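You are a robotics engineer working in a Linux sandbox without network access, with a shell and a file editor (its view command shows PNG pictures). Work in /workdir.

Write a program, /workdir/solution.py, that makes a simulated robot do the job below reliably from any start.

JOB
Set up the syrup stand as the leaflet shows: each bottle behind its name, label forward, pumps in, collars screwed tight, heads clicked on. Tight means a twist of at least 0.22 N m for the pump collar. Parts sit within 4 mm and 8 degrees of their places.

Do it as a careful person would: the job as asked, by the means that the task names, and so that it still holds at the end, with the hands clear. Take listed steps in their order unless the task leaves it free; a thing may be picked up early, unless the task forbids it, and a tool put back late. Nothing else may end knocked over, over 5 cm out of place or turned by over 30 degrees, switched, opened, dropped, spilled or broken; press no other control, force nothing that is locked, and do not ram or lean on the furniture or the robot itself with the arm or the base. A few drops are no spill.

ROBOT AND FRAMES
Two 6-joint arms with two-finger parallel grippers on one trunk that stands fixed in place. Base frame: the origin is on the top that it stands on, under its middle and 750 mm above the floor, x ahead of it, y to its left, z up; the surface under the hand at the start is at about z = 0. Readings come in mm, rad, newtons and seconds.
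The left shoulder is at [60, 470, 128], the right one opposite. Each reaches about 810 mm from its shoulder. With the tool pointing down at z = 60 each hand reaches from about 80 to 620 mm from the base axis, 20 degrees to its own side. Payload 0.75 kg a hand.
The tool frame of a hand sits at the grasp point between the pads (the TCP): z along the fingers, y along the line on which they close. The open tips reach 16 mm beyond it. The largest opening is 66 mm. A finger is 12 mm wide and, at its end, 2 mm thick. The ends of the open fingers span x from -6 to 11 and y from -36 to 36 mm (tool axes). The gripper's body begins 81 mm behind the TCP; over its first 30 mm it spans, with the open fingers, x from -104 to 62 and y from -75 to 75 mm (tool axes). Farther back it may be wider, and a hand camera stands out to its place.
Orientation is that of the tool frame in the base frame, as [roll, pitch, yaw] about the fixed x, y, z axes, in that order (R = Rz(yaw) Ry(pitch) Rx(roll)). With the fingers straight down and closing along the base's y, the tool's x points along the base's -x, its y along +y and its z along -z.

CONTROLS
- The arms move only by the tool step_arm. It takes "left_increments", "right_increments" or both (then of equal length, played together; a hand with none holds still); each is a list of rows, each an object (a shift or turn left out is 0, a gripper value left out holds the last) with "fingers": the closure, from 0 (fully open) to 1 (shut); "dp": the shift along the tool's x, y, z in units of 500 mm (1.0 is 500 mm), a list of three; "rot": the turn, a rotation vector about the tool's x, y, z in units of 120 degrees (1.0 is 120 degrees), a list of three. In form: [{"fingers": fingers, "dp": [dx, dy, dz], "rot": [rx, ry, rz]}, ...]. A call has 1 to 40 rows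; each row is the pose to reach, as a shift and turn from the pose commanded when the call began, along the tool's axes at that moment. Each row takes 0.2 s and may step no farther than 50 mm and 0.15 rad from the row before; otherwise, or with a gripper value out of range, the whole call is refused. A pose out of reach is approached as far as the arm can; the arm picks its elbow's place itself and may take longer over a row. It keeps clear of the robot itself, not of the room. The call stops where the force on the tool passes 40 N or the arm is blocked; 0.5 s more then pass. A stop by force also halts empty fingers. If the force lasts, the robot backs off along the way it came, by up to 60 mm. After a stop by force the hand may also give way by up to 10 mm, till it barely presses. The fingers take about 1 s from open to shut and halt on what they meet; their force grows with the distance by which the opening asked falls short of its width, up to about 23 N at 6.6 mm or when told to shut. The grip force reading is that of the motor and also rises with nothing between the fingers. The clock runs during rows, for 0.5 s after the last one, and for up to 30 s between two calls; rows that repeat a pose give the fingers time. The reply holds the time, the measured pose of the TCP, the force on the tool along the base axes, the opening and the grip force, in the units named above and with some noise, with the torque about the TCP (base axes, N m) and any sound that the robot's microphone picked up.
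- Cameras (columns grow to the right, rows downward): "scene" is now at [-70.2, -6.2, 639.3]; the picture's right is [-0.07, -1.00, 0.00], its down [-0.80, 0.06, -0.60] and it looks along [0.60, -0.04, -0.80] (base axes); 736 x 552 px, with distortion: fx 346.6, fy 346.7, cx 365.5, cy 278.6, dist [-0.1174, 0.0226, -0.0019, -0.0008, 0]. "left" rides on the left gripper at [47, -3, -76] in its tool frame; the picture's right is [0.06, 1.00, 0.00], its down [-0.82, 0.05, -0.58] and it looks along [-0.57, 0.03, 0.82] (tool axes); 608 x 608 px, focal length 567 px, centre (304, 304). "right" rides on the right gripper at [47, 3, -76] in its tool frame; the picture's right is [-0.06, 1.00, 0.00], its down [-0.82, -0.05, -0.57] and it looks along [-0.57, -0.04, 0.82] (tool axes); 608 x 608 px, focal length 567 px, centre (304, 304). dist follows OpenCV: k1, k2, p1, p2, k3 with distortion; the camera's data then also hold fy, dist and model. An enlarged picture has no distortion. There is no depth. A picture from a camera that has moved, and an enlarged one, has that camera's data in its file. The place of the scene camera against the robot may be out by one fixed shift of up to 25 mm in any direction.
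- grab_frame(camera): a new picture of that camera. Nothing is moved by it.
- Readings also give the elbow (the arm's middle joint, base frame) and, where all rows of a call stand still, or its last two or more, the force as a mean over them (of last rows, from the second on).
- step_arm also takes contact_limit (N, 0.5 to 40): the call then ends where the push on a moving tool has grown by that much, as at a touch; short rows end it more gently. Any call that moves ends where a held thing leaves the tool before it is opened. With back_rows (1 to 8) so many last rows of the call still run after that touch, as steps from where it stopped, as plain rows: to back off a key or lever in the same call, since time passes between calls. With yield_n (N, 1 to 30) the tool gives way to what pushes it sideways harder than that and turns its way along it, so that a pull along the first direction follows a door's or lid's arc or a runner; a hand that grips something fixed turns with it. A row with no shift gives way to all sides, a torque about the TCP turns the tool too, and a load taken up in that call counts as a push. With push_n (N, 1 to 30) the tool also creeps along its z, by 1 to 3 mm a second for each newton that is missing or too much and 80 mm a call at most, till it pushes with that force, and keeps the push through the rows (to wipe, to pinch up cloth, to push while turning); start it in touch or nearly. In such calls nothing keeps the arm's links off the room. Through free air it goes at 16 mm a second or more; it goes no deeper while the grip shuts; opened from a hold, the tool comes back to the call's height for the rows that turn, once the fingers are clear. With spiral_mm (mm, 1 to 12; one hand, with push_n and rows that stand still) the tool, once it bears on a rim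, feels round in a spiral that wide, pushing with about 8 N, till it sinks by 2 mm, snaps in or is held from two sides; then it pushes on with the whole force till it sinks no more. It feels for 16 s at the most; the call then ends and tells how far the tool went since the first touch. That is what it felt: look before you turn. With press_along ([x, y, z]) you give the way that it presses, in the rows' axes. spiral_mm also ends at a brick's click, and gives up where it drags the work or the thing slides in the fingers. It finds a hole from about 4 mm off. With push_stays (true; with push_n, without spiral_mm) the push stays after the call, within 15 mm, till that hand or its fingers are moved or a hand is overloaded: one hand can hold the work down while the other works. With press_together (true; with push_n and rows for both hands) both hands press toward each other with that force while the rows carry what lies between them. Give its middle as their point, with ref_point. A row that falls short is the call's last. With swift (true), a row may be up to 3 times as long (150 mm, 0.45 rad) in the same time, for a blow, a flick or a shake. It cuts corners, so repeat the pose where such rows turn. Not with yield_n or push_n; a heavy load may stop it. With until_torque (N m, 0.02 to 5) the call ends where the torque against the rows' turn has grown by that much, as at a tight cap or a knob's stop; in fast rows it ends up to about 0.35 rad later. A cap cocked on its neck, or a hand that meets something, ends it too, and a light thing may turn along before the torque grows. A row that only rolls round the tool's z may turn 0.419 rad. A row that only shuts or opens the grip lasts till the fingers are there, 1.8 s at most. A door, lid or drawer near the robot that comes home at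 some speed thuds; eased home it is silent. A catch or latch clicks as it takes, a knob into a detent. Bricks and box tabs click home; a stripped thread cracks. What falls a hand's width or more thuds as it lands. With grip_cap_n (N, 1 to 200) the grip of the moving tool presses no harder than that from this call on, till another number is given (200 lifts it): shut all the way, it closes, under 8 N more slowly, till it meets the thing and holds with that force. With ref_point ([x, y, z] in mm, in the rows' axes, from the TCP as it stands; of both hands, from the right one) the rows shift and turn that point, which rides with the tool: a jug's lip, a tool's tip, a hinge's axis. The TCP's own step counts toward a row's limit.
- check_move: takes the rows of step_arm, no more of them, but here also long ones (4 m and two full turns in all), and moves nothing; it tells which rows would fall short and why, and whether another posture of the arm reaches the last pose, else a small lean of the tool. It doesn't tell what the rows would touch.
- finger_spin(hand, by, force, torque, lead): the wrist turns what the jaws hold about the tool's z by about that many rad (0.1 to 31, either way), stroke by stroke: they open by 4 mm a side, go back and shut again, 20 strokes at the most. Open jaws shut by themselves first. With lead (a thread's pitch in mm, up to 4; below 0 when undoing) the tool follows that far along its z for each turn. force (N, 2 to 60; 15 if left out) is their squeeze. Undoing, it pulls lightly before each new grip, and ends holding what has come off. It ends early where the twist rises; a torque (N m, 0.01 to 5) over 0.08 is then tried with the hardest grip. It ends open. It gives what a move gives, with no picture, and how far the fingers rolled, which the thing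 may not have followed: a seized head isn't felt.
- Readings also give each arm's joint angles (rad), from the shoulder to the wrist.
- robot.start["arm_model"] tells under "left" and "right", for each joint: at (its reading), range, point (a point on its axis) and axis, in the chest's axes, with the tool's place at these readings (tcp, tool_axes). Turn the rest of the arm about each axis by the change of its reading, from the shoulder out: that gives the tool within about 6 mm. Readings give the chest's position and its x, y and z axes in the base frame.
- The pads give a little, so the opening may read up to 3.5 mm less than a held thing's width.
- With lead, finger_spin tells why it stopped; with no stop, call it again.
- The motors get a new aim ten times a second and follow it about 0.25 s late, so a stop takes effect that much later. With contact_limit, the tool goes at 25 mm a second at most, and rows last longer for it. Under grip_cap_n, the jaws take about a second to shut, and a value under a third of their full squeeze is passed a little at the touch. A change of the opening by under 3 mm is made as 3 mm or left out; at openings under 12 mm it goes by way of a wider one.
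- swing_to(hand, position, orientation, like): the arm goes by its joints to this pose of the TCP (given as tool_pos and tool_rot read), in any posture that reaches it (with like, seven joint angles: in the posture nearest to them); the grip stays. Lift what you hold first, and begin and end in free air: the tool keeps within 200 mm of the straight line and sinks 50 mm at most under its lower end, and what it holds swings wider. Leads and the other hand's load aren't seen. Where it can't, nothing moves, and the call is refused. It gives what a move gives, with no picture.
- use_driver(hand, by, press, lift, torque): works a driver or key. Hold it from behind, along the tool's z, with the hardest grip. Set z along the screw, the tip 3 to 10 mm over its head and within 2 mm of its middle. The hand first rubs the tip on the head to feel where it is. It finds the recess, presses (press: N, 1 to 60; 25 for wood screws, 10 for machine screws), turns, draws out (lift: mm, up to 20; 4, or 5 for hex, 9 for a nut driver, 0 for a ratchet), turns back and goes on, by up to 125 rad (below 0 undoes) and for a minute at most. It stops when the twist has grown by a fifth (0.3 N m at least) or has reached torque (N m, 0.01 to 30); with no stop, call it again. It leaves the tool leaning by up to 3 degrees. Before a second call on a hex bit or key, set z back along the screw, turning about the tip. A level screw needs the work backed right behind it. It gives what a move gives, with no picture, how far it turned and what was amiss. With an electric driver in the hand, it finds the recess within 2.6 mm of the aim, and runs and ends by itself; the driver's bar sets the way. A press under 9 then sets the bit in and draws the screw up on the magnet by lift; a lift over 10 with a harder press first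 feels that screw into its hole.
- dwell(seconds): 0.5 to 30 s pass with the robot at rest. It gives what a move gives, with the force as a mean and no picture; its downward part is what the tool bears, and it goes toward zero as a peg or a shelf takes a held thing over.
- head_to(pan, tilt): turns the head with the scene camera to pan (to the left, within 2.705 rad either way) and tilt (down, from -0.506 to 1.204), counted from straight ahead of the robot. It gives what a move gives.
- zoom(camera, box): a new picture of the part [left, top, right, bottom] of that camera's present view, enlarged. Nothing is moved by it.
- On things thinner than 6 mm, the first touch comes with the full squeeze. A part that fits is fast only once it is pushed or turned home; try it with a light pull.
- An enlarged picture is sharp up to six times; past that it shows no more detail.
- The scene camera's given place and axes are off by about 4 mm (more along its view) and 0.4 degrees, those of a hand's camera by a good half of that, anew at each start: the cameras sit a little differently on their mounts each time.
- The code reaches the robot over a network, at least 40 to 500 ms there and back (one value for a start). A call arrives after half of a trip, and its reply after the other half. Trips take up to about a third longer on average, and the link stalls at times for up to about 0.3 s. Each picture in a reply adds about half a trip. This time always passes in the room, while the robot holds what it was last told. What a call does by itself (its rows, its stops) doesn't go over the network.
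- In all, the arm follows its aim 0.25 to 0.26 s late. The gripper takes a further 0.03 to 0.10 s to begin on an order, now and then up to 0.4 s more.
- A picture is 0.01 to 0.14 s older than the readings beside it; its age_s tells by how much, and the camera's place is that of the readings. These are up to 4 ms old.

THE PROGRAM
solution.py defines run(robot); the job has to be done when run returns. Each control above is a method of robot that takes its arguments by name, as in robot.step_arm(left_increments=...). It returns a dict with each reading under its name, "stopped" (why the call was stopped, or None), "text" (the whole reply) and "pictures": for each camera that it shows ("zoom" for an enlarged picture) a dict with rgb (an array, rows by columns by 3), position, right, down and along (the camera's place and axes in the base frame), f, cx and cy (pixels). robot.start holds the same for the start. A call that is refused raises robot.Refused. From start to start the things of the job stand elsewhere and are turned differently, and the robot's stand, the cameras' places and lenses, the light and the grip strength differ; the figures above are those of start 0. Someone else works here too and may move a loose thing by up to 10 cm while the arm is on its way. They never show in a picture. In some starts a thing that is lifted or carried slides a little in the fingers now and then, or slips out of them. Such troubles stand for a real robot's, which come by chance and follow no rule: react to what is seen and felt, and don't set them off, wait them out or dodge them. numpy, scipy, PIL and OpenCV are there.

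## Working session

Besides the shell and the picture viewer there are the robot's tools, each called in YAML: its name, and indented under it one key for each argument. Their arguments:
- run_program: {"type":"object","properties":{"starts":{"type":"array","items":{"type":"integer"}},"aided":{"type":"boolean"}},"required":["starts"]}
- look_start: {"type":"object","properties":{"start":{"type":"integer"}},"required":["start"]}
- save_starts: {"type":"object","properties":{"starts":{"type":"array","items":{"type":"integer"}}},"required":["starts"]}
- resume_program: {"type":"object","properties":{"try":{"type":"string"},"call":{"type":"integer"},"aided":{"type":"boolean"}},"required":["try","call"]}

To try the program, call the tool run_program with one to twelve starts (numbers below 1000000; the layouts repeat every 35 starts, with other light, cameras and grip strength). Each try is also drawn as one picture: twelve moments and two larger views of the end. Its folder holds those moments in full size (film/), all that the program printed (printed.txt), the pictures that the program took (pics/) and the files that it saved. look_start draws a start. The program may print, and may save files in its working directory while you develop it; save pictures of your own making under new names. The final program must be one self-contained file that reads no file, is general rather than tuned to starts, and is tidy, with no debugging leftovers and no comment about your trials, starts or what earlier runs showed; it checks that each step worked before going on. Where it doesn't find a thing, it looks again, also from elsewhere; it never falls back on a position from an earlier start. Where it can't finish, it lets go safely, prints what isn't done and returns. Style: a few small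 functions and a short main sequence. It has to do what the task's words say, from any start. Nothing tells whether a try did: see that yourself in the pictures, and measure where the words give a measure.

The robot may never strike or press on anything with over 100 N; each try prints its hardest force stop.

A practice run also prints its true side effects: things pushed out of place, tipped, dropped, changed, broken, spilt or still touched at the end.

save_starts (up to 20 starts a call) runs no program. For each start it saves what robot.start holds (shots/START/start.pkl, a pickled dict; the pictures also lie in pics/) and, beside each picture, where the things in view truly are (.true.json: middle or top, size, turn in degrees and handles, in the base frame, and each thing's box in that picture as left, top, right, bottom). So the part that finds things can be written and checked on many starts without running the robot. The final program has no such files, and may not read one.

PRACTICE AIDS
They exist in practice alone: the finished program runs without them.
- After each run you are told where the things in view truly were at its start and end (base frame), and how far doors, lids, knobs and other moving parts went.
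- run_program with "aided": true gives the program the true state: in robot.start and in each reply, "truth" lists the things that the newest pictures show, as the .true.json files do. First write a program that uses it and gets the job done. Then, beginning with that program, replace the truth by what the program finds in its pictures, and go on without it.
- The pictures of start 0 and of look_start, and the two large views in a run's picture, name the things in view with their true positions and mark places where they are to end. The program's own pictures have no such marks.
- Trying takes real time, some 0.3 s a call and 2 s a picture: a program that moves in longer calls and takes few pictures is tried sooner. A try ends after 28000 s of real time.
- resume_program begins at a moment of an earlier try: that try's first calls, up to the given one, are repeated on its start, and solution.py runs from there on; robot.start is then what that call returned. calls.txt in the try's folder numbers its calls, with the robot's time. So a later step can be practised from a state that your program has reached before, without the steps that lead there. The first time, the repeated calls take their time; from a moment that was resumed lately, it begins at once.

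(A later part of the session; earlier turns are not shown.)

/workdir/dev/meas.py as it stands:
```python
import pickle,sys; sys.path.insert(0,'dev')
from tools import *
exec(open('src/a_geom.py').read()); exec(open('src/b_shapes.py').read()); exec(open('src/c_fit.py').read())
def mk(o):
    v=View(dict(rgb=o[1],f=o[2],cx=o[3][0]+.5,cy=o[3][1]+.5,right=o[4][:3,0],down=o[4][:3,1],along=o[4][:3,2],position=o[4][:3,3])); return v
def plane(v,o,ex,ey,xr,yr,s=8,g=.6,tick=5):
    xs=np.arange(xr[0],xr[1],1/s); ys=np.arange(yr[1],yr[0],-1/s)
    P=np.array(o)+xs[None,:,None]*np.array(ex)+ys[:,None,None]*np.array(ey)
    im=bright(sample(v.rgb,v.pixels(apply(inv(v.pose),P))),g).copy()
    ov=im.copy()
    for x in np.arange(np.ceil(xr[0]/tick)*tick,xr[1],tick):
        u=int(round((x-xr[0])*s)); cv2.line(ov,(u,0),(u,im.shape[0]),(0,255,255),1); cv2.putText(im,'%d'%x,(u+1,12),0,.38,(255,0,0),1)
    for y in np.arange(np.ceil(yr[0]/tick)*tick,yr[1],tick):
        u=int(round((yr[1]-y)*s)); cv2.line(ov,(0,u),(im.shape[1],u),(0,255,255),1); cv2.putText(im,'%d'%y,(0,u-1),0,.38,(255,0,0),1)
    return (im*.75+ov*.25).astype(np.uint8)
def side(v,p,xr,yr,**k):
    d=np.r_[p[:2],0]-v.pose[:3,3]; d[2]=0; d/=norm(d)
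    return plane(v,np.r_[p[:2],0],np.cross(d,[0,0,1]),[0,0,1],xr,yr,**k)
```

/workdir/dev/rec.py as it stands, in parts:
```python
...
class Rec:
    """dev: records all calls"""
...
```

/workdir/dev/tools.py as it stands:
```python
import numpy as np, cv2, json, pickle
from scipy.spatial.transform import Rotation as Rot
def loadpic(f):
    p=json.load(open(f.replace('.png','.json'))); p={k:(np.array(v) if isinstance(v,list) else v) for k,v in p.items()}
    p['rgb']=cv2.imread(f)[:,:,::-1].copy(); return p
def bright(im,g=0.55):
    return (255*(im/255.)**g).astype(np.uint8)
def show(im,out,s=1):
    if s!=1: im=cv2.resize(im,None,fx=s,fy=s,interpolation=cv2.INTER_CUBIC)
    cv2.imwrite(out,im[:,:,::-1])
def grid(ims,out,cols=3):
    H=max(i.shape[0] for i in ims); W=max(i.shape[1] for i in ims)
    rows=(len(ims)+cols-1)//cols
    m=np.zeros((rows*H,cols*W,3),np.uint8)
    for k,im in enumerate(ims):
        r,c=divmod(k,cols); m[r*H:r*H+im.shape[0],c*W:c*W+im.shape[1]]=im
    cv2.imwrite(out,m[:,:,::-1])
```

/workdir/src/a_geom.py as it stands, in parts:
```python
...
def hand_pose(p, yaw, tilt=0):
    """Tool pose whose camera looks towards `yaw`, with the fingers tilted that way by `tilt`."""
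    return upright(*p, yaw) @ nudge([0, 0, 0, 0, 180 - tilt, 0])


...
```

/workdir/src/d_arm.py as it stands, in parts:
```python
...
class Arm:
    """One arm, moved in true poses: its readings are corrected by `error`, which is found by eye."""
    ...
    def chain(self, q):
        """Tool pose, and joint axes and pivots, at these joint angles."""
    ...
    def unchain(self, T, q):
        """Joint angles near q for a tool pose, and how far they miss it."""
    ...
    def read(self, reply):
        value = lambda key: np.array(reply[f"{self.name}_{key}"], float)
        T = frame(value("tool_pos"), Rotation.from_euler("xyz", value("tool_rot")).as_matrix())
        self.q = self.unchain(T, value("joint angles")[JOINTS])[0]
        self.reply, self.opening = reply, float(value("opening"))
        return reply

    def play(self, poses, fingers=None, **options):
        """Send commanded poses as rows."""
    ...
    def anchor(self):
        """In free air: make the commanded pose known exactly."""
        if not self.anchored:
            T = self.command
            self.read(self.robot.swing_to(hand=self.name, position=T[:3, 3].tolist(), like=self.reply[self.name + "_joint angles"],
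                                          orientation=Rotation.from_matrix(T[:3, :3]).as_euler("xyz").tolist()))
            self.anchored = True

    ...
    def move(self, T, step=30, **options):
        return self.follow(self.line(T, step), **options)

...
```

View /workdir/tmp/a.png

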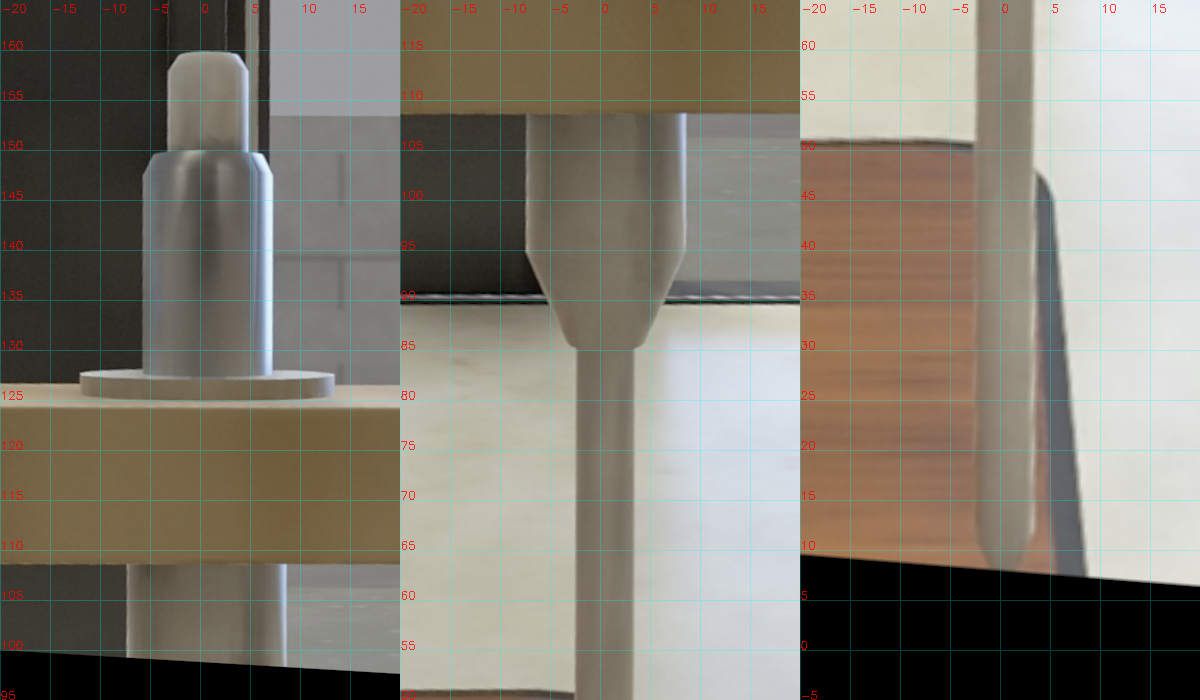

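View /workdir/tmp/b.png

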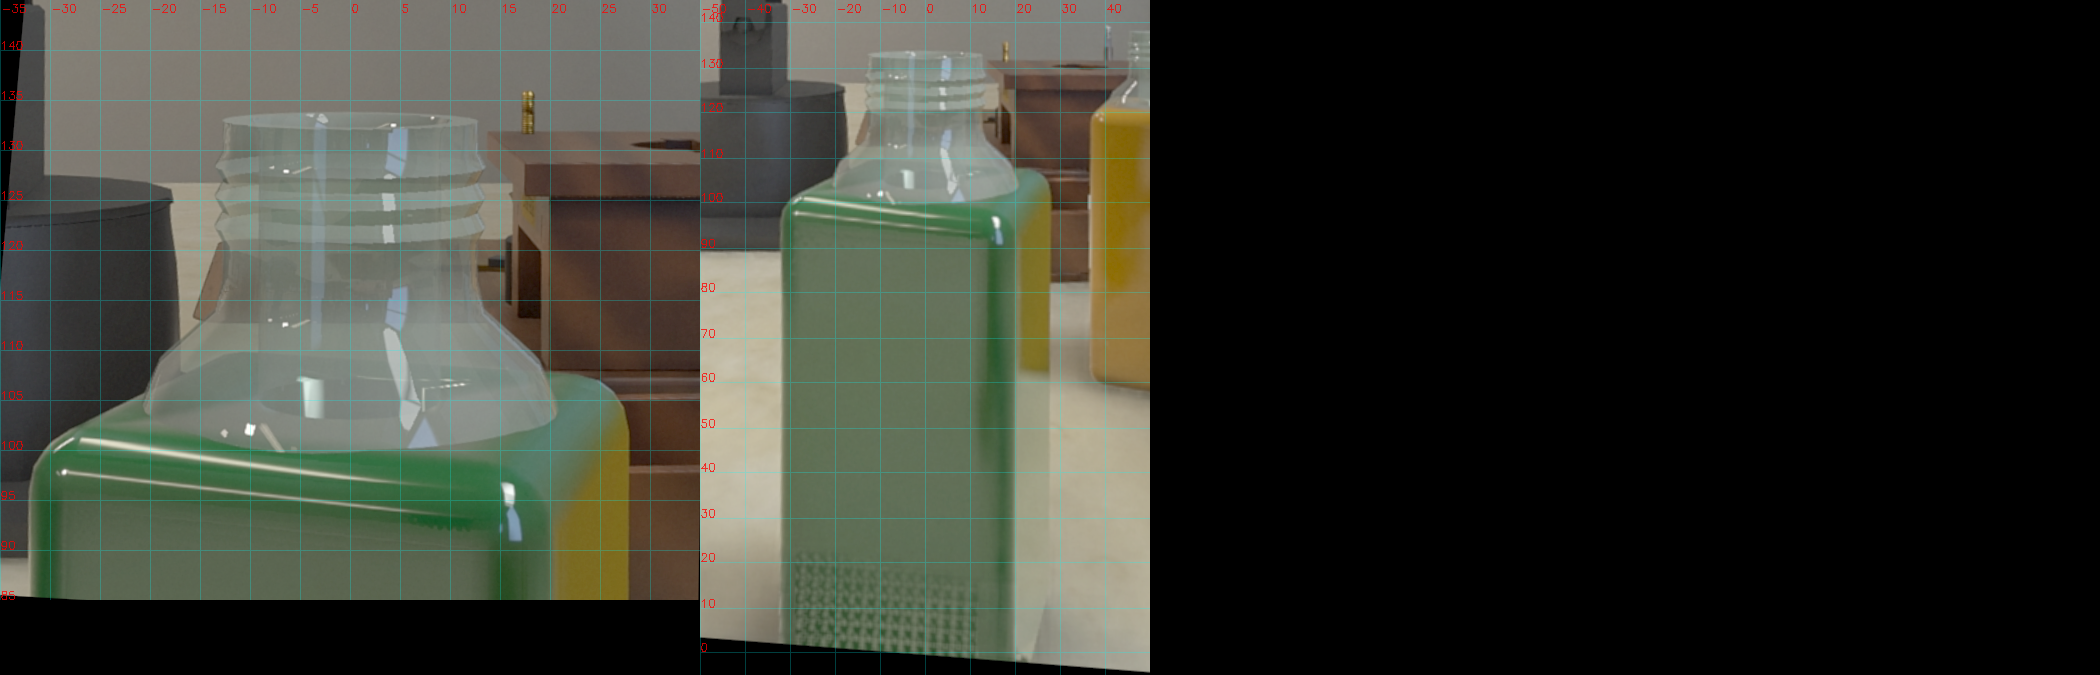

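```bash
cd /workdir; cat > tmp/v2.py <<'E'
exec(open('dev/meas.py').read())
O=pickle.load(open('runs/009_start0/out.pkl','rb')); V=[mk(o) for o in O]
T=json.load(open('shots/0/pics/000_scene.true.json'))['things']
for t in T:
    if 'head' in t['name'] or 'collar' in t['name'] or 'syrup' in t['name']: print(t)
a=np.radians(-3)
grid([plane(V[8],[217,-408,20],[0,-1,0],[1,0,0],(-35,35),(-20,20),s=8),plane(V[6],[218,-408,0],[0,-1,0],[0,0,1],(-35,35),(-10,30),s=8),
 plane(V[12],[150,-246,19],[0,-1,0],[1,0,0],(-35,35),(-20,20),s=8),side(V[10],[150,-246],(-35,35),(-10,30),s=8)],'tmp/a.png',2)
grid([bright(O[i][1],.5) for i in (13,15,16,17)],'tmp/b.png',2)
for i in (13,15,16,17): print(inv(O[i][5])@O[i][4])
E
python3 tmp/v2.py
```

```text
{'name': 'vanilla syrup', 'centre': [267.0, 221.0, 66.0], 'size': [50.0, 50.0, 132.0], 'yaw': -110.0, 'tilt': 0, 'foot_top_z': [0.0, 132.0], 'box': [214, 300, 262, 354]}
{'name': 'cherry syrup', 'centre': [363.0, 146.0, 66.0], 'size': [50.0, 50.0, 132.0], 'yaw': -3.0, 'tilt': 0, 'foot_top_z': [0.0, 132.0], 'box': [263, 256, 298, 309]}
{'name': 'mint syrup', 'centre': [172.0, 86.0, 66.0], 'size': [50.0, 50.0, 132.0], 'yaw': -109.0, 'tilt': 0, 'foot_top_z': [0.0, 132.0], 'box': [285, 345, 326, 397]}
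{'name': 'pump collar', 'centre': [150.0, -246.0, 10.0], 'size': [34.0, 34.0, 19.0], 'yaw': -127.0, 'tilt': 0, 'foot_top_z': [0.0, 19.0], 'box': [476, 370, 496, 390]}
{'name': 'pump head', 'centre': [63.0, -243.0, 10.0], 'size': [26.0, 59.0, 20.0], 'yaw': -19.0, 'tilt': 0, 'foot_top_z': [0.0, 20.0], 'box': [479, 414, 514, 433]}
{'name': 'pump collar', 'centre': [245.0, -282.0, 10.0], 'size': [34.0, 34.0, 19.0], 'yaw': -80.0, 'tilt': 0, 'foot_top_z': [0.0, 19.0], 'box': [481, 325, 500, 343]}
{'name': 'pump head', 'centre': [310.0, -262.0, 10.0], 'size': [26.0, 59.0, 20.0], 'yaw': 27.0, 'tilt': 0, 'foot_top_z': [0.0, 20.0], 'box': [461, 301, 485, 319]}
{'name': 'pump collar', 'centre': [412.0, -139.0, 10.0], 'size': [34.0, 34.0, 19.0], 'yaw': -57.0, 'tilt': 0, 'foot_top_z': [0.0, 19.0], 'box': [403, 267, 420, 282]}
{'name': 'pump head', 'centre': [217.0, -408.0, 10.0], 'size': [26.0, 59.0, 20.0], 'yaw': -7.0, 'tilt': 0, 'foot_top_z': [0.0, 20.0], 'box': [536, 333, 565, 348]}
[[-6.09927596e-02 -8.18853521e-01 -5.70752831e-01  4.56664503e+01]
 [ 9.98136827e-01 -4.90859745e-02 -3.62414261e-02  1.18851116e+00]
 [ 1.66046050e-03 -5.71899884e-01  8.20321745e-01 -7.57651701e+01]
 [ 0.00000000e+00  0.00000000e+00  0.00000000e+00  1.00000000e+00]]
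[[-6.09927596e-02 -8.18853521e-01 -5.70752831e-01  4.56664503e+01]
 [ 9.98136827e-01 -4.90859745e-02 -3.62414261e-02  1.18851116e+00]
 [ 1.66046050e-03 -5.71899884e-01  8.20321745e-01 -7.57651701e+01]
 [ 0.00000000e+00  0.00000000e+00  0.00000000e+00  1.00000000e+00]]
[[-6.09927596e-02 -8.18853521e-01 -5.70752831e-01  4.56664503e+01]
 [ 9.98136827e-01 -4.90859745e-02 -3.62414261e-02  1.18851116e+00]
 [ 1.66046050e-03 -5.71899884e-01  8.20321745e-01 -7.57651701e+01]
 [ 0.00000000e+00  0.00000000e+00  0.00000000e+00  1.00000000e+00]]
[[-6.09927596e-02 -8.18853521e-01 -5.70752831e-01  4.56664503e+01]
 [ 9.98136827e-01 -4.90859745e-02 -3.62414261e-02  1.18851116e+00]
 [ 1.66046050e-03 -5.71899884e-01  8.20321745e-01 -7.57651701e+01]
 [ 0.00000000e+00  0.00000000e+00  0.00000000e+00  1.00000000e+00]]
```

View /workdir/tmp/a.png

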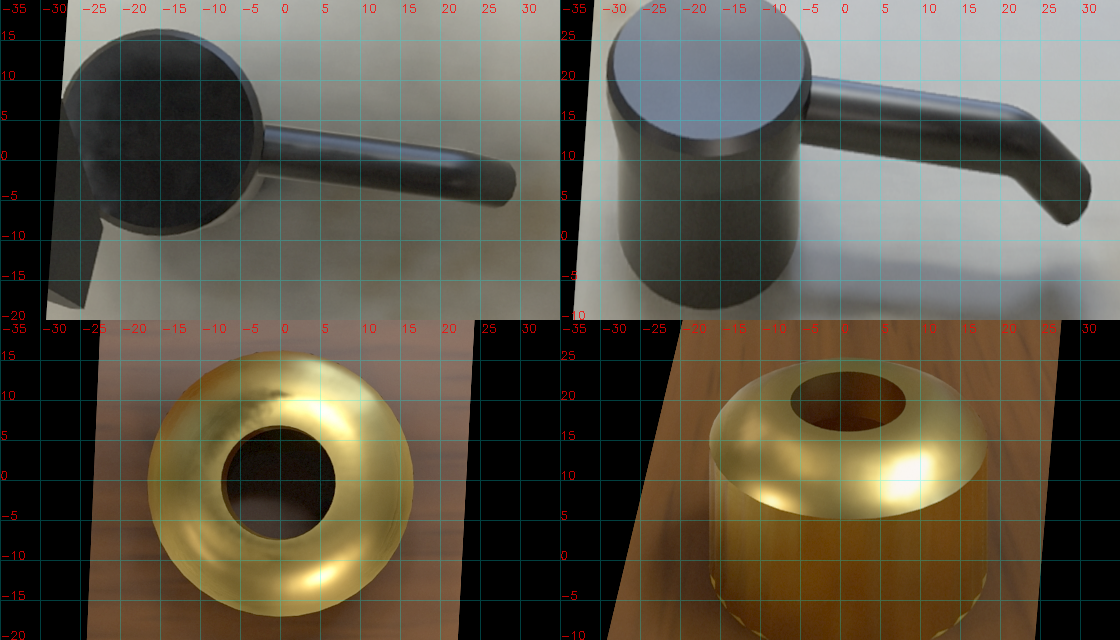

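View /workdir/tmp/b.png

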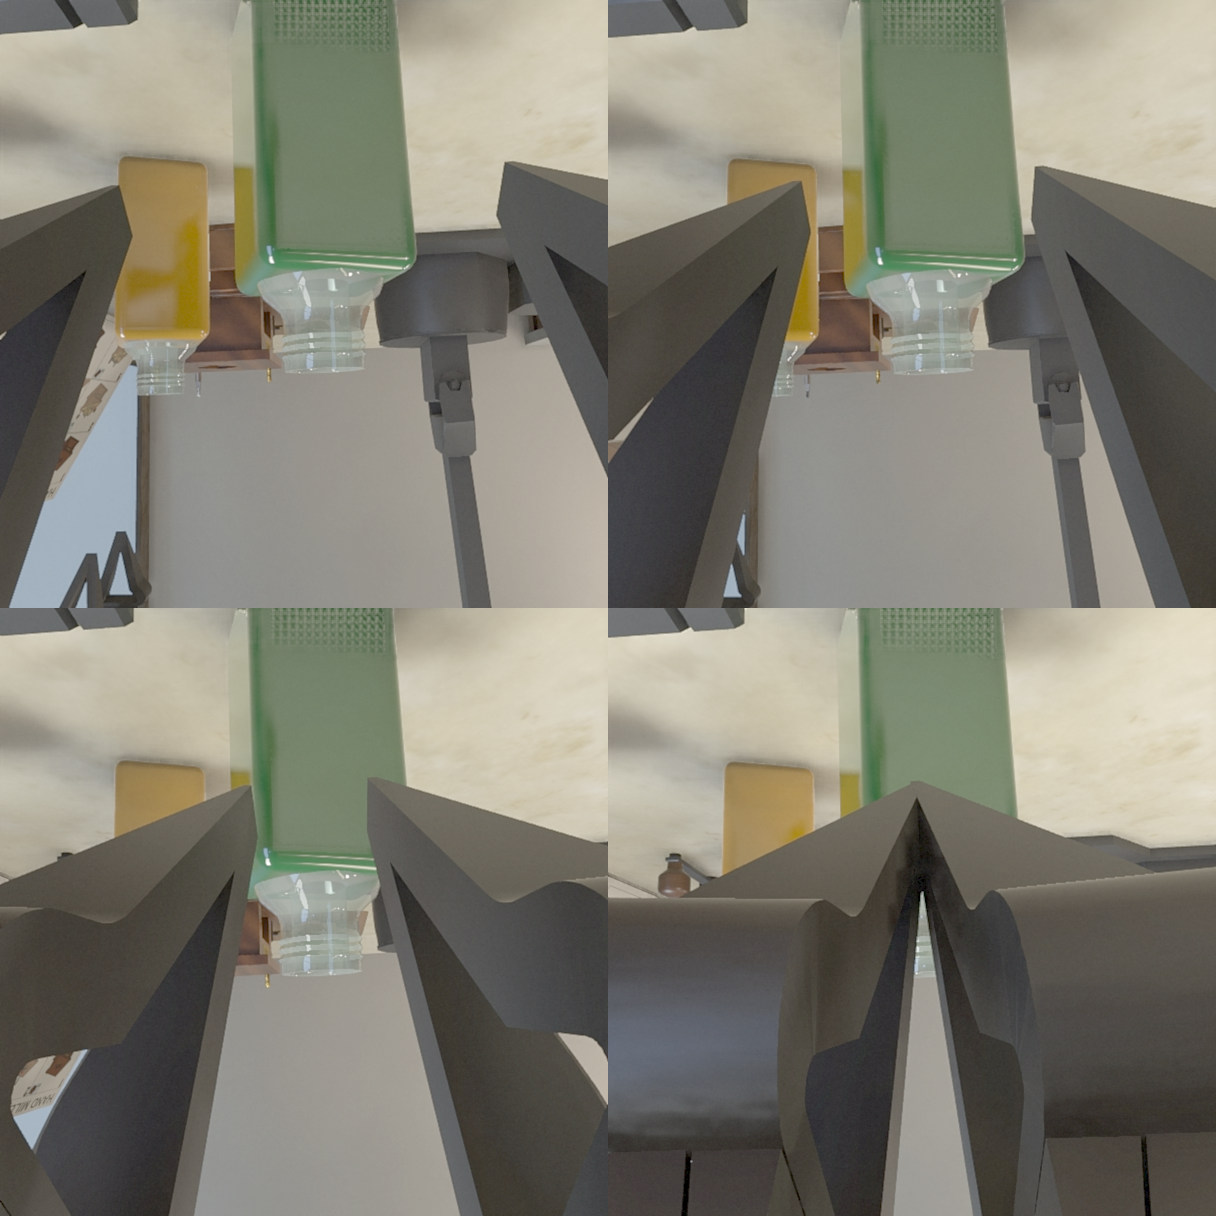

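```bash
cd /workdir; python3 - <<'E'
import pickle,numpy as np
np.set_printoptions(suppress=True,linewidth=200,precision=4)
for n in (0,7):
  s=pickle.load(open(f'shots/{n}/start.pkl','rb'))
  print([k for k in s]); print(s['chest position'],s['chest axes'])
  for a in ('left','right'):
    m=s['arm_model'][a]
    for k,v in m.items(): print(a,k,np.array(v).tolist())
E
cat runs/009_start0/printed.txt | head -60
```

```text
['stopped', 'text', 'clock', 'left_tool_pos', 'left_tool_rot', 'left_ft_force', 'left_moment', 'left_opening', 'left_gripper_force', 'left_joint angles', 'left_elbow', 'right_tool_pos', 'right_tool_rot', 'right_ft_force', 'right_moment', 'right_opening', 'right_gripper_force', 'right_joint angles', 'right_elbow', 'chest position', 'chest axes', 'head pan, tilt', 'pictures', 'arm_model']
[-0.1, -0.1, 127.9] [[1.0, -0.0002, 0.0], [0.0002, 1.0, 0.0], [0.0, 0.0, 1.0]]
left at [-0.00227, -0.0569, 0.0, 1.48091, 0.00017, 1.73049, -0.00401]
left range [[-3.05433, 3.05433], [-1.81514, 1.22173], [0.0, 0.0], [0.03491, 3.10669], [-3.05433, 3.05433], [-1.8326, 2.19911], [-3.05433, 3.05433]]
left point [[60.0, 470.0, -48.0], [60.0, 470.0, 0.0], [60.0, 470.0, 0.0], [102.4, 470.1, 302.9], [300.2, 470.6, 332.2], [399.2, 470.8, 346.8], [397.8, 470.8, 242.1]]
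left axis [[0.0, 0.0, -1.0], [-0.0023, 1.0, 0.0], [0.0, 0.0, 0.0], [-0.0023, 1.0, 0.0], [-0.9892, -0.0023, -0.1463], [-0.0023, 1.0, -0.0002], [0.013, 0.0002, 0.9999]]
left slides [False, False, False, False, False, False, False]
left tcp [396.6, 470.7, 147.1]
left tool_axes [[-0.9999, 0.001, 0.0122], [0.001, 1.0, -0.0002], [-0.0122, -0.0002, -0.9999]]
right at [0.22515, -0.21921, 0.0, 1.63782, -0.00332, 1.73625, 0.22445]
right range [[-3.05433, 3.05433], [-1.81514, 1.22173], [0.0, 0.0], [0.03491, 3.10669], [-3.05433, 3.05433], [-1.8326, 2.19911], [-3.05433, 3.05433]]
right point [[60.0, -470.0, -48.0], [60.0, -470.0, 0.0], [60.0, -470.0, 0.0], [53.1, -471.6, 305.8], [245.8, -427.4, 336.1], [342.1, -405.4, 351.3], [340.8, -406.0, 246.6]]
right axis [[0.0, 0.0, 1.0], [-0.2233, 0.9747, 0.0], [0.0, 0.0, 0.0], [-0.2233, 0.9747, 0.0], [0.9635, 0.2207, 0.1516], [-0.2228, 0.9749, -0.0032], [-0.0121, -0.0061, -0.9999]]
right slides [False, False, False, False, False, False, False]
right tcp [339.8, -406.6, 151.6]
right tool_axes [[-0.9999, 0.0005, 0.0113], [0.0005, 1.0, -0.0061], [-0.0113, -0.0061, -0.9999]]
['stopped', 'text', 'clock', 'left_tool_pos', 'left_tool_rot', 'left_ft_force', 'left_moment', 'left_opening', 'left_gripper_force', 'left_joint angles', 'left_elbow', 'right_tool_pos', 'right_tool_rot', 'right_ft_force', 'right_moment', 'right_opening', 'right_gripper_force', 'right_joint angles', 'right_elbow', 'chest position', 'chest axes', 'head pan, tilt', 'pictures', 'arm_model']
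[-0.2, -0.0, 127.9] [[1.0, 0.0, 0.0], [0.0, 1.0, 0.0], [0.0, 0.0, 1.0]]
left at [0.00262, -0.33615, 0.0, 1.59907, -0.00227, 1.89141, 0.00157]
left range [[-3.05433, 3.05433], [-1.81514, 1.22173], [0.0, 0.0], [0.03491, 3.10669], [-3.05433, 3.05433], [-1.8326, 2.19911], [-3.05433, 3.05433]]
left point [[60.0, 470.0, -48.0], [60.0, 470.0, 0.0], [60.0, 470.0, 0.0], [17.3, 470.1, 302.9], [207.9, 469.6, 363.5], [303.2, 469.4, 393.8], [301.8, 469.6, 289.0]]
left axis [[0.0, 0.0, -1.0], [0.0026, 1.0, 0.0], [0.0, 0.0, 0.0], [0.0026, 1.0, 0.0], [-0.953, 0.0024, -0.3029], [0.0019, 1.0, 0.0022], [0.0128, -0.0022, 0.9999]]
left slides [False, False, False, False, False, False, False]
left tcp [300.7, 469.8, 194.0]
left tool_axes [[-0.9999, -0.0005, 0.012], [-0.0004, 1.0, 0.0022], [-0.012, 0.0022, -0.9999]]
right at [0.48607, -0.21485, 0.0, 1.47027, -0.00017, 1.89874, 0.48573]
right range [[-3.05433, 3.05433], [-1.81514, 1.22173], [0.0, 0.0], [0.03491, 3.10669], [-3.05433, 3.05433], [-1.8326, 2.19911], [-3.05433, 3.05433]]
right point [[60.0, -470.0, -48.0], [60.0, -470.0, 0.0], [60.0, -470.0, 0.0], [54.9, -472.7, 305.8], [223.0, -383.9, 367.9], [307.0, -339.5, 398.9], [305.9, -340.1, 294.2]]
right axis [[0.0, 0.0, 1.0], [-0.4672, 0.8842, 0.0], [0.0, 0.0, 0.0], [-0.4672, 0.8842, 0.0], [0.8405, 0.4441, 0.3103], [-0.4672, 0.8842, -0.0001], [-0.011, -0.006, -0.9999]]
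right slides [False, False, False, False, False, False, False]
right tcp [304.9, -340.7, 199.2]
right tool_axes [[-0.9999, 0.0005, 0.0102], [0.0004, 1.0, -0.006], [-0.0102, -0.006, -0.9999]]
  first [ 0.4  0.6 -0.8] [ 0.03 -0.29  0.62] lead [ -5. -24. -10.  -6.  -8.   4.   4.  -3.   2.   2.   4.   5.]
0.8494926340861224 [-1.11 -0.46 -0.12  5.34 -1.02  0.41 -0.03 -0.3  -0.16 -0.05 -0.    0.02 -0.08 -5.39 -1.05  0.06  0.01 -0.04]
  first [ 0.58  2.63 -1.93] [-0.38  0.11 -0.05] lead [ -5. -24. -20.  -2.  -8.   4.   6.  -0.   2.   2.   6.   5.]
0.7976090676529406 [-1.15 -0.85  0.03  5.58 -0.76  0.35 -0.67  0.41  0.5   0.1  -0.13 -0.06  1.03 -4.91 -2.08  0.08  0.07 -0.05]
  first [1.4  0.28 1.05] [ 0.17  0.56 -0.29] lead [ -5. -21. -20.  -2.  -2.   1.   8.  -0.   2.   2.   6.   5.]
0.8516568484171927 [-1.46 -0.15 -0.34  5.3  -1.14 -0.   -1.01  1.29  0.94  0.1  -0.15 -0.08 -4.57 -6.64  0.19  0.21  0.27 -0.06]
  first [-1.29  3.13  1.39] [-0.14 -0.11 -0.13] lead [ -0. -21.  -9.  -2.  -2.   2.   8.  -9.   2.   4.   4.   5.]
0.8323929178766776 [-1.42 -0.21 -0.22  5.31 -1.25  0.02 -1.06  1.1   1.03  0.09 -0.14 -0.07 -4.12 -6.6   0.89  0.15  0.3  -0.06]
  first [ 2.14 -1.04 -0.36] [-0.19 -0.04  0.23] lead [ -0. -21.  -3.   1.  -2.   2.   3. -14.   2.   4.   4.   6.]
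0.8914693125202501 [-1.46 -0.42 -0.34  5.32 -1.06  0.06 -0.87  1.09  0.85  0.1  -0.18 -0.1  -3.93 -6.13 -0.14  0.1   0.37 -0.06]
  first [ 1.13  1.28 -6.41] [ 0.65  0.53 -0.05] lead [ -4. -31.  -3.   1.  -1.  -2.   3. -14.  -2.   4.   4.   6.]
0.7820459230855307 [-1.48 -0.42 -0.33  5.34 -1.07  0.06 -1.03  1.26  0.74  0.11 -0.15 -0.08 -4.1  -6.07 -0.29  0.09  0.31 -0.06]
  first [-0.63 -0.95  4.04] [-0.58  0.6  -0.09] lead [ -6. -18.  -3.   2.  -1.  -2.   3. -14.  -1.   4.   5.   2.]
  first [0.51 1.77 2.68] [ 0.24  0.32 -0.57] lead [ -2. -18.  -3.   1.  -1.  -2.   3.  -4.  -3.   4.   5.  -1.]
     settle [-0.68  0.89  0.92] [ 0.17  0.02 -0.11]
     settle [-1.35 -0.18  0.3 ] [ 0.1  -0.02  0.35]
     settle [-1.39  0.32 -2.43] [-0.4  -0.36  0.2 ]
     settle [-0.82  0.99  0.7 ] [-0.01 -0.05 -0.1 ]
  first [ 0.02 -0.01 -0.75] [-0.01  0.01 -0.09] lead [ -2. -13. -16.   2.  -1.  -1.   3.  -3.  -3.   2.   3.  -2.]
     settle [-0.92 -1.03  0.21] [-0.04  0.09 -0.08]
     settle [-1.07 -0.93  0.21] [-0.04  0.09 -0.08]
     settle [-0.22  1.34 -0.26] [-0.32 -0.25  0.05]
     settle [ 1.4  -0.49  1.44] [ 0.52 -0.12 -0.22]
  first [1.79 0.77 1.85] [0.05 0.11 0.36] lead [ -2. -20.  -8.  -8.  -1.   1.   1.  -1.  -2.   2.  -5.   8.]
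      [31 step_arm] right hand out of reach, approached as far as the arm can: row 8 (row 8: the arm would meet the robot's body; short by 25.0 mm and 0.035 rad)
  first [ 35.49 -20.48  15.42] [2.5  0.86 2.86] lead [ -2. -20.  -8.  -8.  -1.   1.   1.  -1.  -2.   2.  -5.   8.]
      [32 step_arm] right hand out of reach, approached as far as the arm can: row 1 (row 1: the arm would meet the robot's body; short by 6.0 mm and 0.017 rad)
     settle [ 35.33 -20.29  15.18] [2.74 1.14 3.24]
      [33 step_arm] right hand out of reach, approached as far as the arm can: row 1 (row 1: the arm would meet the robot's body; short by 6.0 mm and 0.017 rad)
     settle [ 35.22 -20.19  15.07] [2.86 1.35 3.43]
      [34 step_arm] right hand out of reach, approached as far as the arm can: row 1 (row 1: the arm would meet the robot's body; short by 7.0 mm and 0.017 rad)
     settle [ 34.97 -20.18  15.09] [2.85 1.34 3.44]
      [35 step_arm] right hand out of reach, approached as far as the arm can: row 1 (row 1: the arm would meet the robot's body; short by 6.0 mm and 0.017 rad)
     settle [ 35.03 -20.08  14.96] [2.79 1.36 3.52]
  first [  1.8   13.55 -14.38] [ 1.86 -1.66 -4.18] lead [ -2. -20.  -8.  -8.  -1.   1.   1.  -1.  -2.   2.  -5.   8.]
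     settle [  1.37  14.56 -14.55] [ 1.76 -1.5  -4.34]
     settle [  0.93  14.3  -14.19] [ 1.52 -1.44 -4.53]
     settle [  1.87  14.92 -13.21] [ 1.74 -1.02 -4.1 ]
     settle [  1.53  14.27 -13.71] [ 1.51 -1.18 -4.19]
  first [-6.02 14.54 -9.75] [ 0.95 -0.67 -4.6 ] lead [ -2. -20.  -8.  -8.  -1.   1.   1.  -1.  -2.   2.  -5.   8.]
      [46 step_arm] right hand out of reach, approached as far as the arm can: row 8 (row 8: the arm would meet the robot's body; short by 4.0 mm and 0.035 rad)
  first [-8.66 12.63 11.77] [ -2.17  -4.16 -12.3 ] lead [ -2. -20.  -8.  -8.  -1.   1.   1.  -1.  -2.   2.  -5.   8.]
      [47 step_arm] right hand out of reach, approached as far as the arm can: row 1 (row 1: the arm would meet the robot's body; short by 8.0 mm and 0.07 rad)
     settle [-7.95 11.42 11.41] [ -1.9   -3.77 -11.83]
      [48 step_arm] right hand out of reach, approached as far as the arm can: row 1 (row 1: the arm would meet the robot's body; short by 8.0 mm and 0.07 rad)
     settle [-8.26 11.25 11.3 ] [ -1.9   -3.83 -11.84]
      [49 step_arm] right hand out of reach, approached as far as the arm can: row 1 (row 1: the arm would meet the robot's body; short by 9.0 mm and 0.07 rad)
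     settle [-8.46 11.2  11.16] [ -1.9   -3.84 -11.84]
      [50 step_arm] right hand out of reach, approached as far as the arm can: row 1 (row 1: the arm would meet the robot's body; short by 8.0 mm and 0.07 rad)
     settle [-8.53 11.11 11.07] [ -1.9   -3.84 -11.84]
  first [ 2.41 -2.73 -4.57] [ 0.25 -0.01 -0.02] lead [ -2. -20.  -8.  -8.  -1.   1.   1.  -1.  -2.   2.  -5.   8.]
     settle [ 1.91 -1.76 -3.89] [-0.03 -0.12  0.11]
     settle [ 2.   -1.65 -3.63] [-0.03 -0.12  0.12]
     settle [ 2.09 -1.64 -3.35] [-0.05  0.    0.16]
     settle [ 2.61 -2.02 -3.41] [ 0.12 -0.05  0.26]
  first [-0.19 -2.96 -4.33] [ 0.46 -0.55 -0.27] lead [ -2. -20.  -8.  -8.  -1.   1.   1.  -1.  -2.   2.  -5.   8.]
  first [-4.49 -1.15 -6.22] [ 0.36 -0.76 -0.67] lead [ -2. -20.  -8.  -8.  -1.   1.   1.  -1.  -2.   2.  -5.   8.]
     settle [-5.92 -1.81 -6.39] [ 0.45 -0.63 -0.21]
     settle [-6.49 -1.97 -6.29] [ 0.38 -0.75 -0.29]
     settle [-5.58 -1.54 -6.16] [ 0.39 -0.63 -0.3 ]
```

```bash
cd /workdir; cat > dev/e5.py <<'E'
def run(robot):
    robot=Rec(robot); OUT=[]
    arm=Arm(robot,'right'); arm.anchor()
    arm.move(hand_pose([263,-130,200],60,0),hold=3)
    q0=arm.unchain(arm.command,arm.q)[0]
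    def go(d,n=1):
        r=arm.play([arm.chain(q0+np.ones(6)*d/1000)[0]]*n); print('%5.1f t=%.1f'%(d,r['clock']),((arm.q-q0)*1000-d).round(1),((arm.q-q0)*1000).round(1),r['right_ft_force'])
    for d in (-30,-30,-30): go(d)
    for d in np.arange(-27,4,3): go(d)
    for d in (3,3): go(3)
    for d in np.arange(0,-31,-3): go(d)
    for d in (-30,-30,30,30,30,30): go(d)
    go(30,20)
    for d in (-30,-30,-30): go(d)
    go(-30,20)
E
cat src/a_geom.py src/b_shapes.py src/c_fit.py src/d_arm.py dev/rec.py dev/e5.py > solution.py
```

```text
(no output)
```

run_program:
  starts: [0,36]

```text
start 0: the program crashed; ended at 40 s after 32 calls; force stops 0; side effects: none; picture: runs/010_start0/film.png
truly, at the start (base frame, mm): vanilla syrup middle [267.0, 221.0, 66.0], turned -110.0 degrees; dip pump middle [383.0, -255.0, 82.0], turned -90.0 degrees; cherry syrup middle [363.0, 146.0, 66.0], turned -3.0 degrees; dip pump middle [383.0, -310.0, 82.0], turned -90.0 degrees; mint syrup middle [172.0, 86.0, 66.0], turned -109.0 degrees; dip pump middle [383.0, -365.0, 82.0], turned -90.0 degrees; pump collar middle [150.0, -246.0, 10.0], turned -127.0 degrees; pump head middle [63.0, -243.0, 10.0], turned -19.0 degrees; pump collar middle [245.0, -282.0, 10.0], turned -80.0 degrees; pump head middle [310.0, -262.0, 10.0], turned 27.0 degrees; pump collar middle [412.0, -139.0, 10.0], turned -57.0 degrees; pump head middle [217.0, -408.0, 10.0], turned -7.0 degrees; crank middle [391.0, 401.0, 19.0], turned -93.0 degrees; domed thumb nut middle [333.0, 470.0, 10.0], turned -90.0 degrees; mill case middle [313.0, 610.0, 53.0], turned -90.0 degrees; mill leaflet middle [567.0, 610.0, 133.0], turned -90.0 degrees
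truly, at the end (base frame, mm): vanilla syrup middle [267.0, 221.0, 66.0], turned -110.0 degrees; dip pump middle [383.0, -255.0, 82.0], turned -90.0 degrees; cherry syrup middle [363.0, 146.0, 66.0], turned -3.0 degrees; dip pump middle [383.0, -310.0, 82.0], turned -90.0 degrees; mint syrup middle [172.0, 86.0, 66.0], turned -109.0 degrees; dip pump middle [383.0, -365.0, 82.0], turned -90.0 degrees; pump collar middle [150.0, -246.0, 10.0], turned -127.0 degrees; pump head middle [63.0, -243.0, 10.0], turned -19.0 degrees; pump collar middle [245.0, -282.0, 10.0], turned -80.0 degrees; pump head middle [310.0, -262.0, 10.0], turned 27.0 degrees; pump collar middle [412.0, -139.0, 10.0], turned -57.0 degrees; pump head middle [217.0, -408.0, 10.0], turned -7.0 degrees; syrup stand middle [263.0, -80.0, 17.0], turned -90.0 degrees; crank middle [391.0, 401.0, 19.0], turned -93.0 degrees; domed thumb nut middle [333.0, 470.0, 10.0], turned -90.0 degrees; mill case middle [313.0, 610.0, 53.0], turned -90.0 degrees
=23.7 [-3.6  7.4  3.6 -3.5  0.1 -1.1] [-0.6 10.4  6.6 -0.5  3.1  1.9] [-1.4, -1.6, 0.0]
  0.0 t=24.9 [-0.4 12.5  6.1 -0.5  3.4  4.2] [-0.4 12.5  6.1 -0.5  3.4  4.2] [-0.7, -0.4, 0.6]
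 -3.0 t=26.1 [ 3.7 15.  10.1 -0.6 -1.1  3.4] [ 0.7 12.   7.1 -3.6 -4.1  0.4] [1.7, 1.8, 1.3]
 -6.0 t=27.2 [ 6.4 18.2 12.4  0.4  2.3  6.2] [ 0.4 12.2  6.4 -5.6 -3.7  0.2] [-0.3, -1.3, -1.8]
 -9.0 t=28.4 [ 5.1 21.  15.1  1.5  2.8  5.1] [-3.9 12.   6.1 -7.5 -6.2 -3.9] [-0.4, 0.6, -2.4]
-12.0 t=29.6 [ 7.2 24.1 15.  -0.4  4.6  7.6] [ -4.8  12.1   3.  -12.4  -7.4  -4.4] [0.3, -0.2, -3.6]
-15.0 t=30.8 [ 7.3 25.7 17.9 -1.1  0.9  6. ] [ -7.7  10.7   2.9 -16.1 -14.1  -9. ] [1.6, 1.8, -2.7]
-18.0 t=32.0 [ 3.5 27.2 17.3  1.1  5.   4.3] [-14.5   9.2  -0.7 -16.9 -13.  -13.7] [0.7, 1.0, -3.4]
-21.0 t=33.2 [ 1.7 30.  14.1  2.5  5.2  2.7] [-19.3   9.   -6.9 -18.5 -15.8 -18.3] [0.8, 1.4, -4.1]
-24.0 t=34.4 [ 3.  27.7 17.1  3.1  1.3  2.3] [-21.    3.7  -6.9 -20.9 -22.7 -21.7] [0.4, 1.6, -2.9]
-27.0 t=35.6 [ 0.8 28.8 13.6  6.7  3.7  2.2] [-26.2   1.8 -13.4 -20.3 -23.3 -24.8] [0.2, 1.0, -4.2]
-30.0 t=36.8 [ 3.6 26.7 12.  -0.6  3.9  4. ] [-26.4  -3.3 -18.  -30.6 -26.1 -26. ] [2.4, 4.4, -1.4]
-30.0 t=38.0 [ 3.5 25.8 12.3 -0.5  2.5  3.9] [-26.5  -4.2 -17.7 -30.5 -27.5 -26.1] [1.6, 2.3, -2.5]
-30.0 t=39.2 [ 3.7 25.6 11.3 -0.6  3.8  4.1] [-26.3  -4.4 -18.7 -30.6 -26.2 -25.9] [2.0, 4.6, -1.6]
Traceback (most recent call last):
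  File "solution.py", line 430, in run
    for d in (-30,-30,30,30,30,30): go(d)
                                    ~~^^^
  File "solution.py", line 425, in go
    r=arm.play([arm.chain(q0+np.ones(6)*d/1000)[0]]*n); print('%5.1f t=%.1f'%(d,r['clock']),((arm.q-q0)*1000-d).round(1),((arm.q-q0)*1000).round(1),r['right_ft_force'])
  File "solution.py", line 323, in play
    reply = self.read(self.robot.step_arm(**{self.name + "_increments": rows}, **options))
                      ~~~~~~~~~~~~~~~~~~~^^^^^^^^^^^^^^^^^^^^^^^^^^^^^^^^^^^^^^^^^^^^^^^^
  File "solution.py", line 405, in call
    r = getattr(s.robot, name)(**kw)
Refused: row 1 steps farther than a row can; nothing moved

start 36: the program crashed; ended at 27 s after 32 calls; force stops 0; side effects: none; picture: runs/010_start36/film.png
truly, at the start (base frame, mm): vanilla syrup middle [282.0, 110.0, 66.0], turned 2.0 degrees; dip pump middle [383.0, -255.0, 82.0], turned -90.0 degrees; cherry syrup middle [377.0, 47.0, 66.0], turned -68.0 degrees; dip pump middle [383.0, -310.0, 82.0], turned -90.0 degrees; mint syrup middle [158.0, 91.0, 66.0], turned -122.0 degrees; dip pump middle [383.0, -365.0, 82.0], turned -90.0 degrees; pump collar middle [105.0, -229.0, 10.0], turned -65.0 degrees; pump head middle [152.0, -358.0, 10.0], turned 29.0 degrees; pump collar middle [166.0, -209.0, 10.0], turned -105.0 degrees; pump head middle [214.0, -353.0, 10.0], turned -7.0 degrees; pump collar middle [290.0, -267.0, 10.0], turned 77.0 degrees; pump head middle [300.0, -363.0, 10.0], turned -13.0 degrees; crank middle [391.0, 401.0, 19.0], turned -93.0 degrees; domed thumb nut middle [333.0, 470.0, 10.0], turned -90.0 degrees; mill case middle [313.0, 610.0, 53.0], turned -90.0 degrees; mill leaflet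 middle [567.0, 610.0, 133.0], turned -90.0 degrees
truly, at the end (base frame, mm): vanilla syrup middle [282.0, 110.0, 66.0], turned 2.0 degrees; dip pump middle [383.0, -255.0, 82.0], turned -90.0 degrees; cherry syrup middle [377.0, 47.0, 66.0], turned -68.0 degrees; dip pump middle [383.0, -310.0, 82.0], turned -90.0 degrees; mint syrup middle [158.0, 91.0, 66.0], turned -122.0 degrees; dip pump middle [383.0, -365.0, 82.0], turned -90.0 degrees; pump collar middle [105.0, -229.0, 10.0], turned -65.0 degrees; pump head middle [152.0, -358.0, 10.0], turned 29.0 degrees; pump collar middle [166.0, -209.0, 10.0], turned -105.0 degrees; pump head middle [214.0, -353.0, 10.0], turned -7.0 degrees; pump collar middle [290.0, -267.0, 10.0], turned 77.0 degrees; pump head middle [300.0, -363.0, 10.0], turned -13.0 degrees; syrup stand middle [263.0, -80.0, 17.0], turned -90.0 degrees; crank middle [391.0, 401.0, 19.0], turned -93.0 degrees; domed thumb nut middle [333.0, 470.0, 10.0], turned -90.0 degrees; mill case middle [313.0, 610.0, 53.0], turned -90.0 degrees
4.9  4.6  1.5 -6.5  1.7] [-0.1  7.9  7.6  4.5 -3.5  4.7] [-0.5, -0.5, 1.8]
  0.0 t=17.5 [ 0.4  7.6  8.3  0.5 -4.   5.4] [ 0.4  7.6  8.3  0.5 -4.   5.4] [-1.1, -1.3, -0.5]
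 -3.0 t=18.3 [ 2.8 11.3 10.4  3.5  0.2 -1.2] [-0.2  8.3  7.4  0.5 -2.8 -4.2] [-1.2, -1.2, -0.6]
 -6.0 t=19.1 [ 2.7 14.3 11.7 -0.5  3.6 -0.8] [-3.3  8.3  5.7 -6.5 -2.4 -6.8] [-3.1, -4.8, -2.0]
 -9.0 t=19.9 [ 3.4 17.5 12.8  1.7  3.3 -1. ] [ -5.6   8.5   3.8  -7.3  -5.7 -10. ] [-1.5, -2.6, -3.3]
-12.0 t=20.6 [ 4.9 21.  10.5  0.8  6.9  0.8] [ -7.1   9.   -1.5 -11.2  -5.1 -11.2] [-1.3, -2.7, -2.9]
-15.0 t=21.4 [ 4.6 23.1 14.   1.1 -0.7  3.9] [-10.4   8.1  -1.  -13.9 -15.7 -11.1] [2.2, 3.6, -1.1]
-18.0 t=22.2 [ 3.5 23.7 16.5  2.5 -0.1  2. ] [-14.5   5.7  -1.5 -15.5 -18.1 -16. ] [2.7, 4.4, -1.4]
-21.0 t=22.9 [ 2.2 25.2 17.6  3.7  3.2  0.8] [-18.8   4.2  -3.4 -17.3 -17.8 -20.2] [0.7, 1.6, -4.1]
-24.0 t=23.7 [-0.3 24.2 17.1  5.6 -0.4 -2.3] [-24.3   0.2  -6.9 -18.4 -24.4 -26.3] [3.0, 3.9, -0.9]
-27.0 t=24.5 [-0.9 24.4 14.7  8.2  1.6 -1.9] [-27.9  -2.6 -12.3 -18.8 -25.4 -28.9] [0.4, -0.1, -3.5]
-30.0 t=25.2 [ 1.7 25.3 17.6  0.6 -0.8 -0.1] [-28.3  -4.7 -12.4 -29.4 -30.8 -30.1] [1.8, 2.3, -2.8]
-30.0 t=26.0 [ 1.7 25.8 16.   0.6  0.3 -0.2] [-28.3  -4.2 -14.  -29.4 -29.7 -30.2] [1.4, 2.4, -2.0]
-30.0 t=26.8 [ 1.5 24.8 16.7  0.7 -0.4 -0.3] [-28.5  -5.2 -13.3 -29.3 -30.4 -30.3] [2.2, 1.8, -1.4]
Traceback (most recent call last):
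  File "solution.py", line 430, in run
    for d in (-30,-30,30,30,30,30): go(d)
                                    ~~^^^
  File "solution.py", line 425, in go
    r=arm.play([arm.chain(q0+np.ones(6)*d/1000)[0]]*n); print('%5.1f t=%.1f'%(d,r['clock']),((arm.q-q0)*1000-d).round(1),((arm.q-q0)*1000).round(1),r['right_ft_force'])
  File "solution.py", line 323, in play
    reply = self.read(self.robot.step_arm(**{self.name + "_increments": rows}, **options))
                      ~~~~~~~~~~~~~~~~~~~^^^^^^^^^^^^^^^^^^^^^^^^^^^^^^^^^^^^^^^^^^^^^^^^
  File "solution.py", line 405, in call
    r = getattr(s.robot, name)(**kw)
Refused: row 1 steps farther than a row can; nothing moved
```

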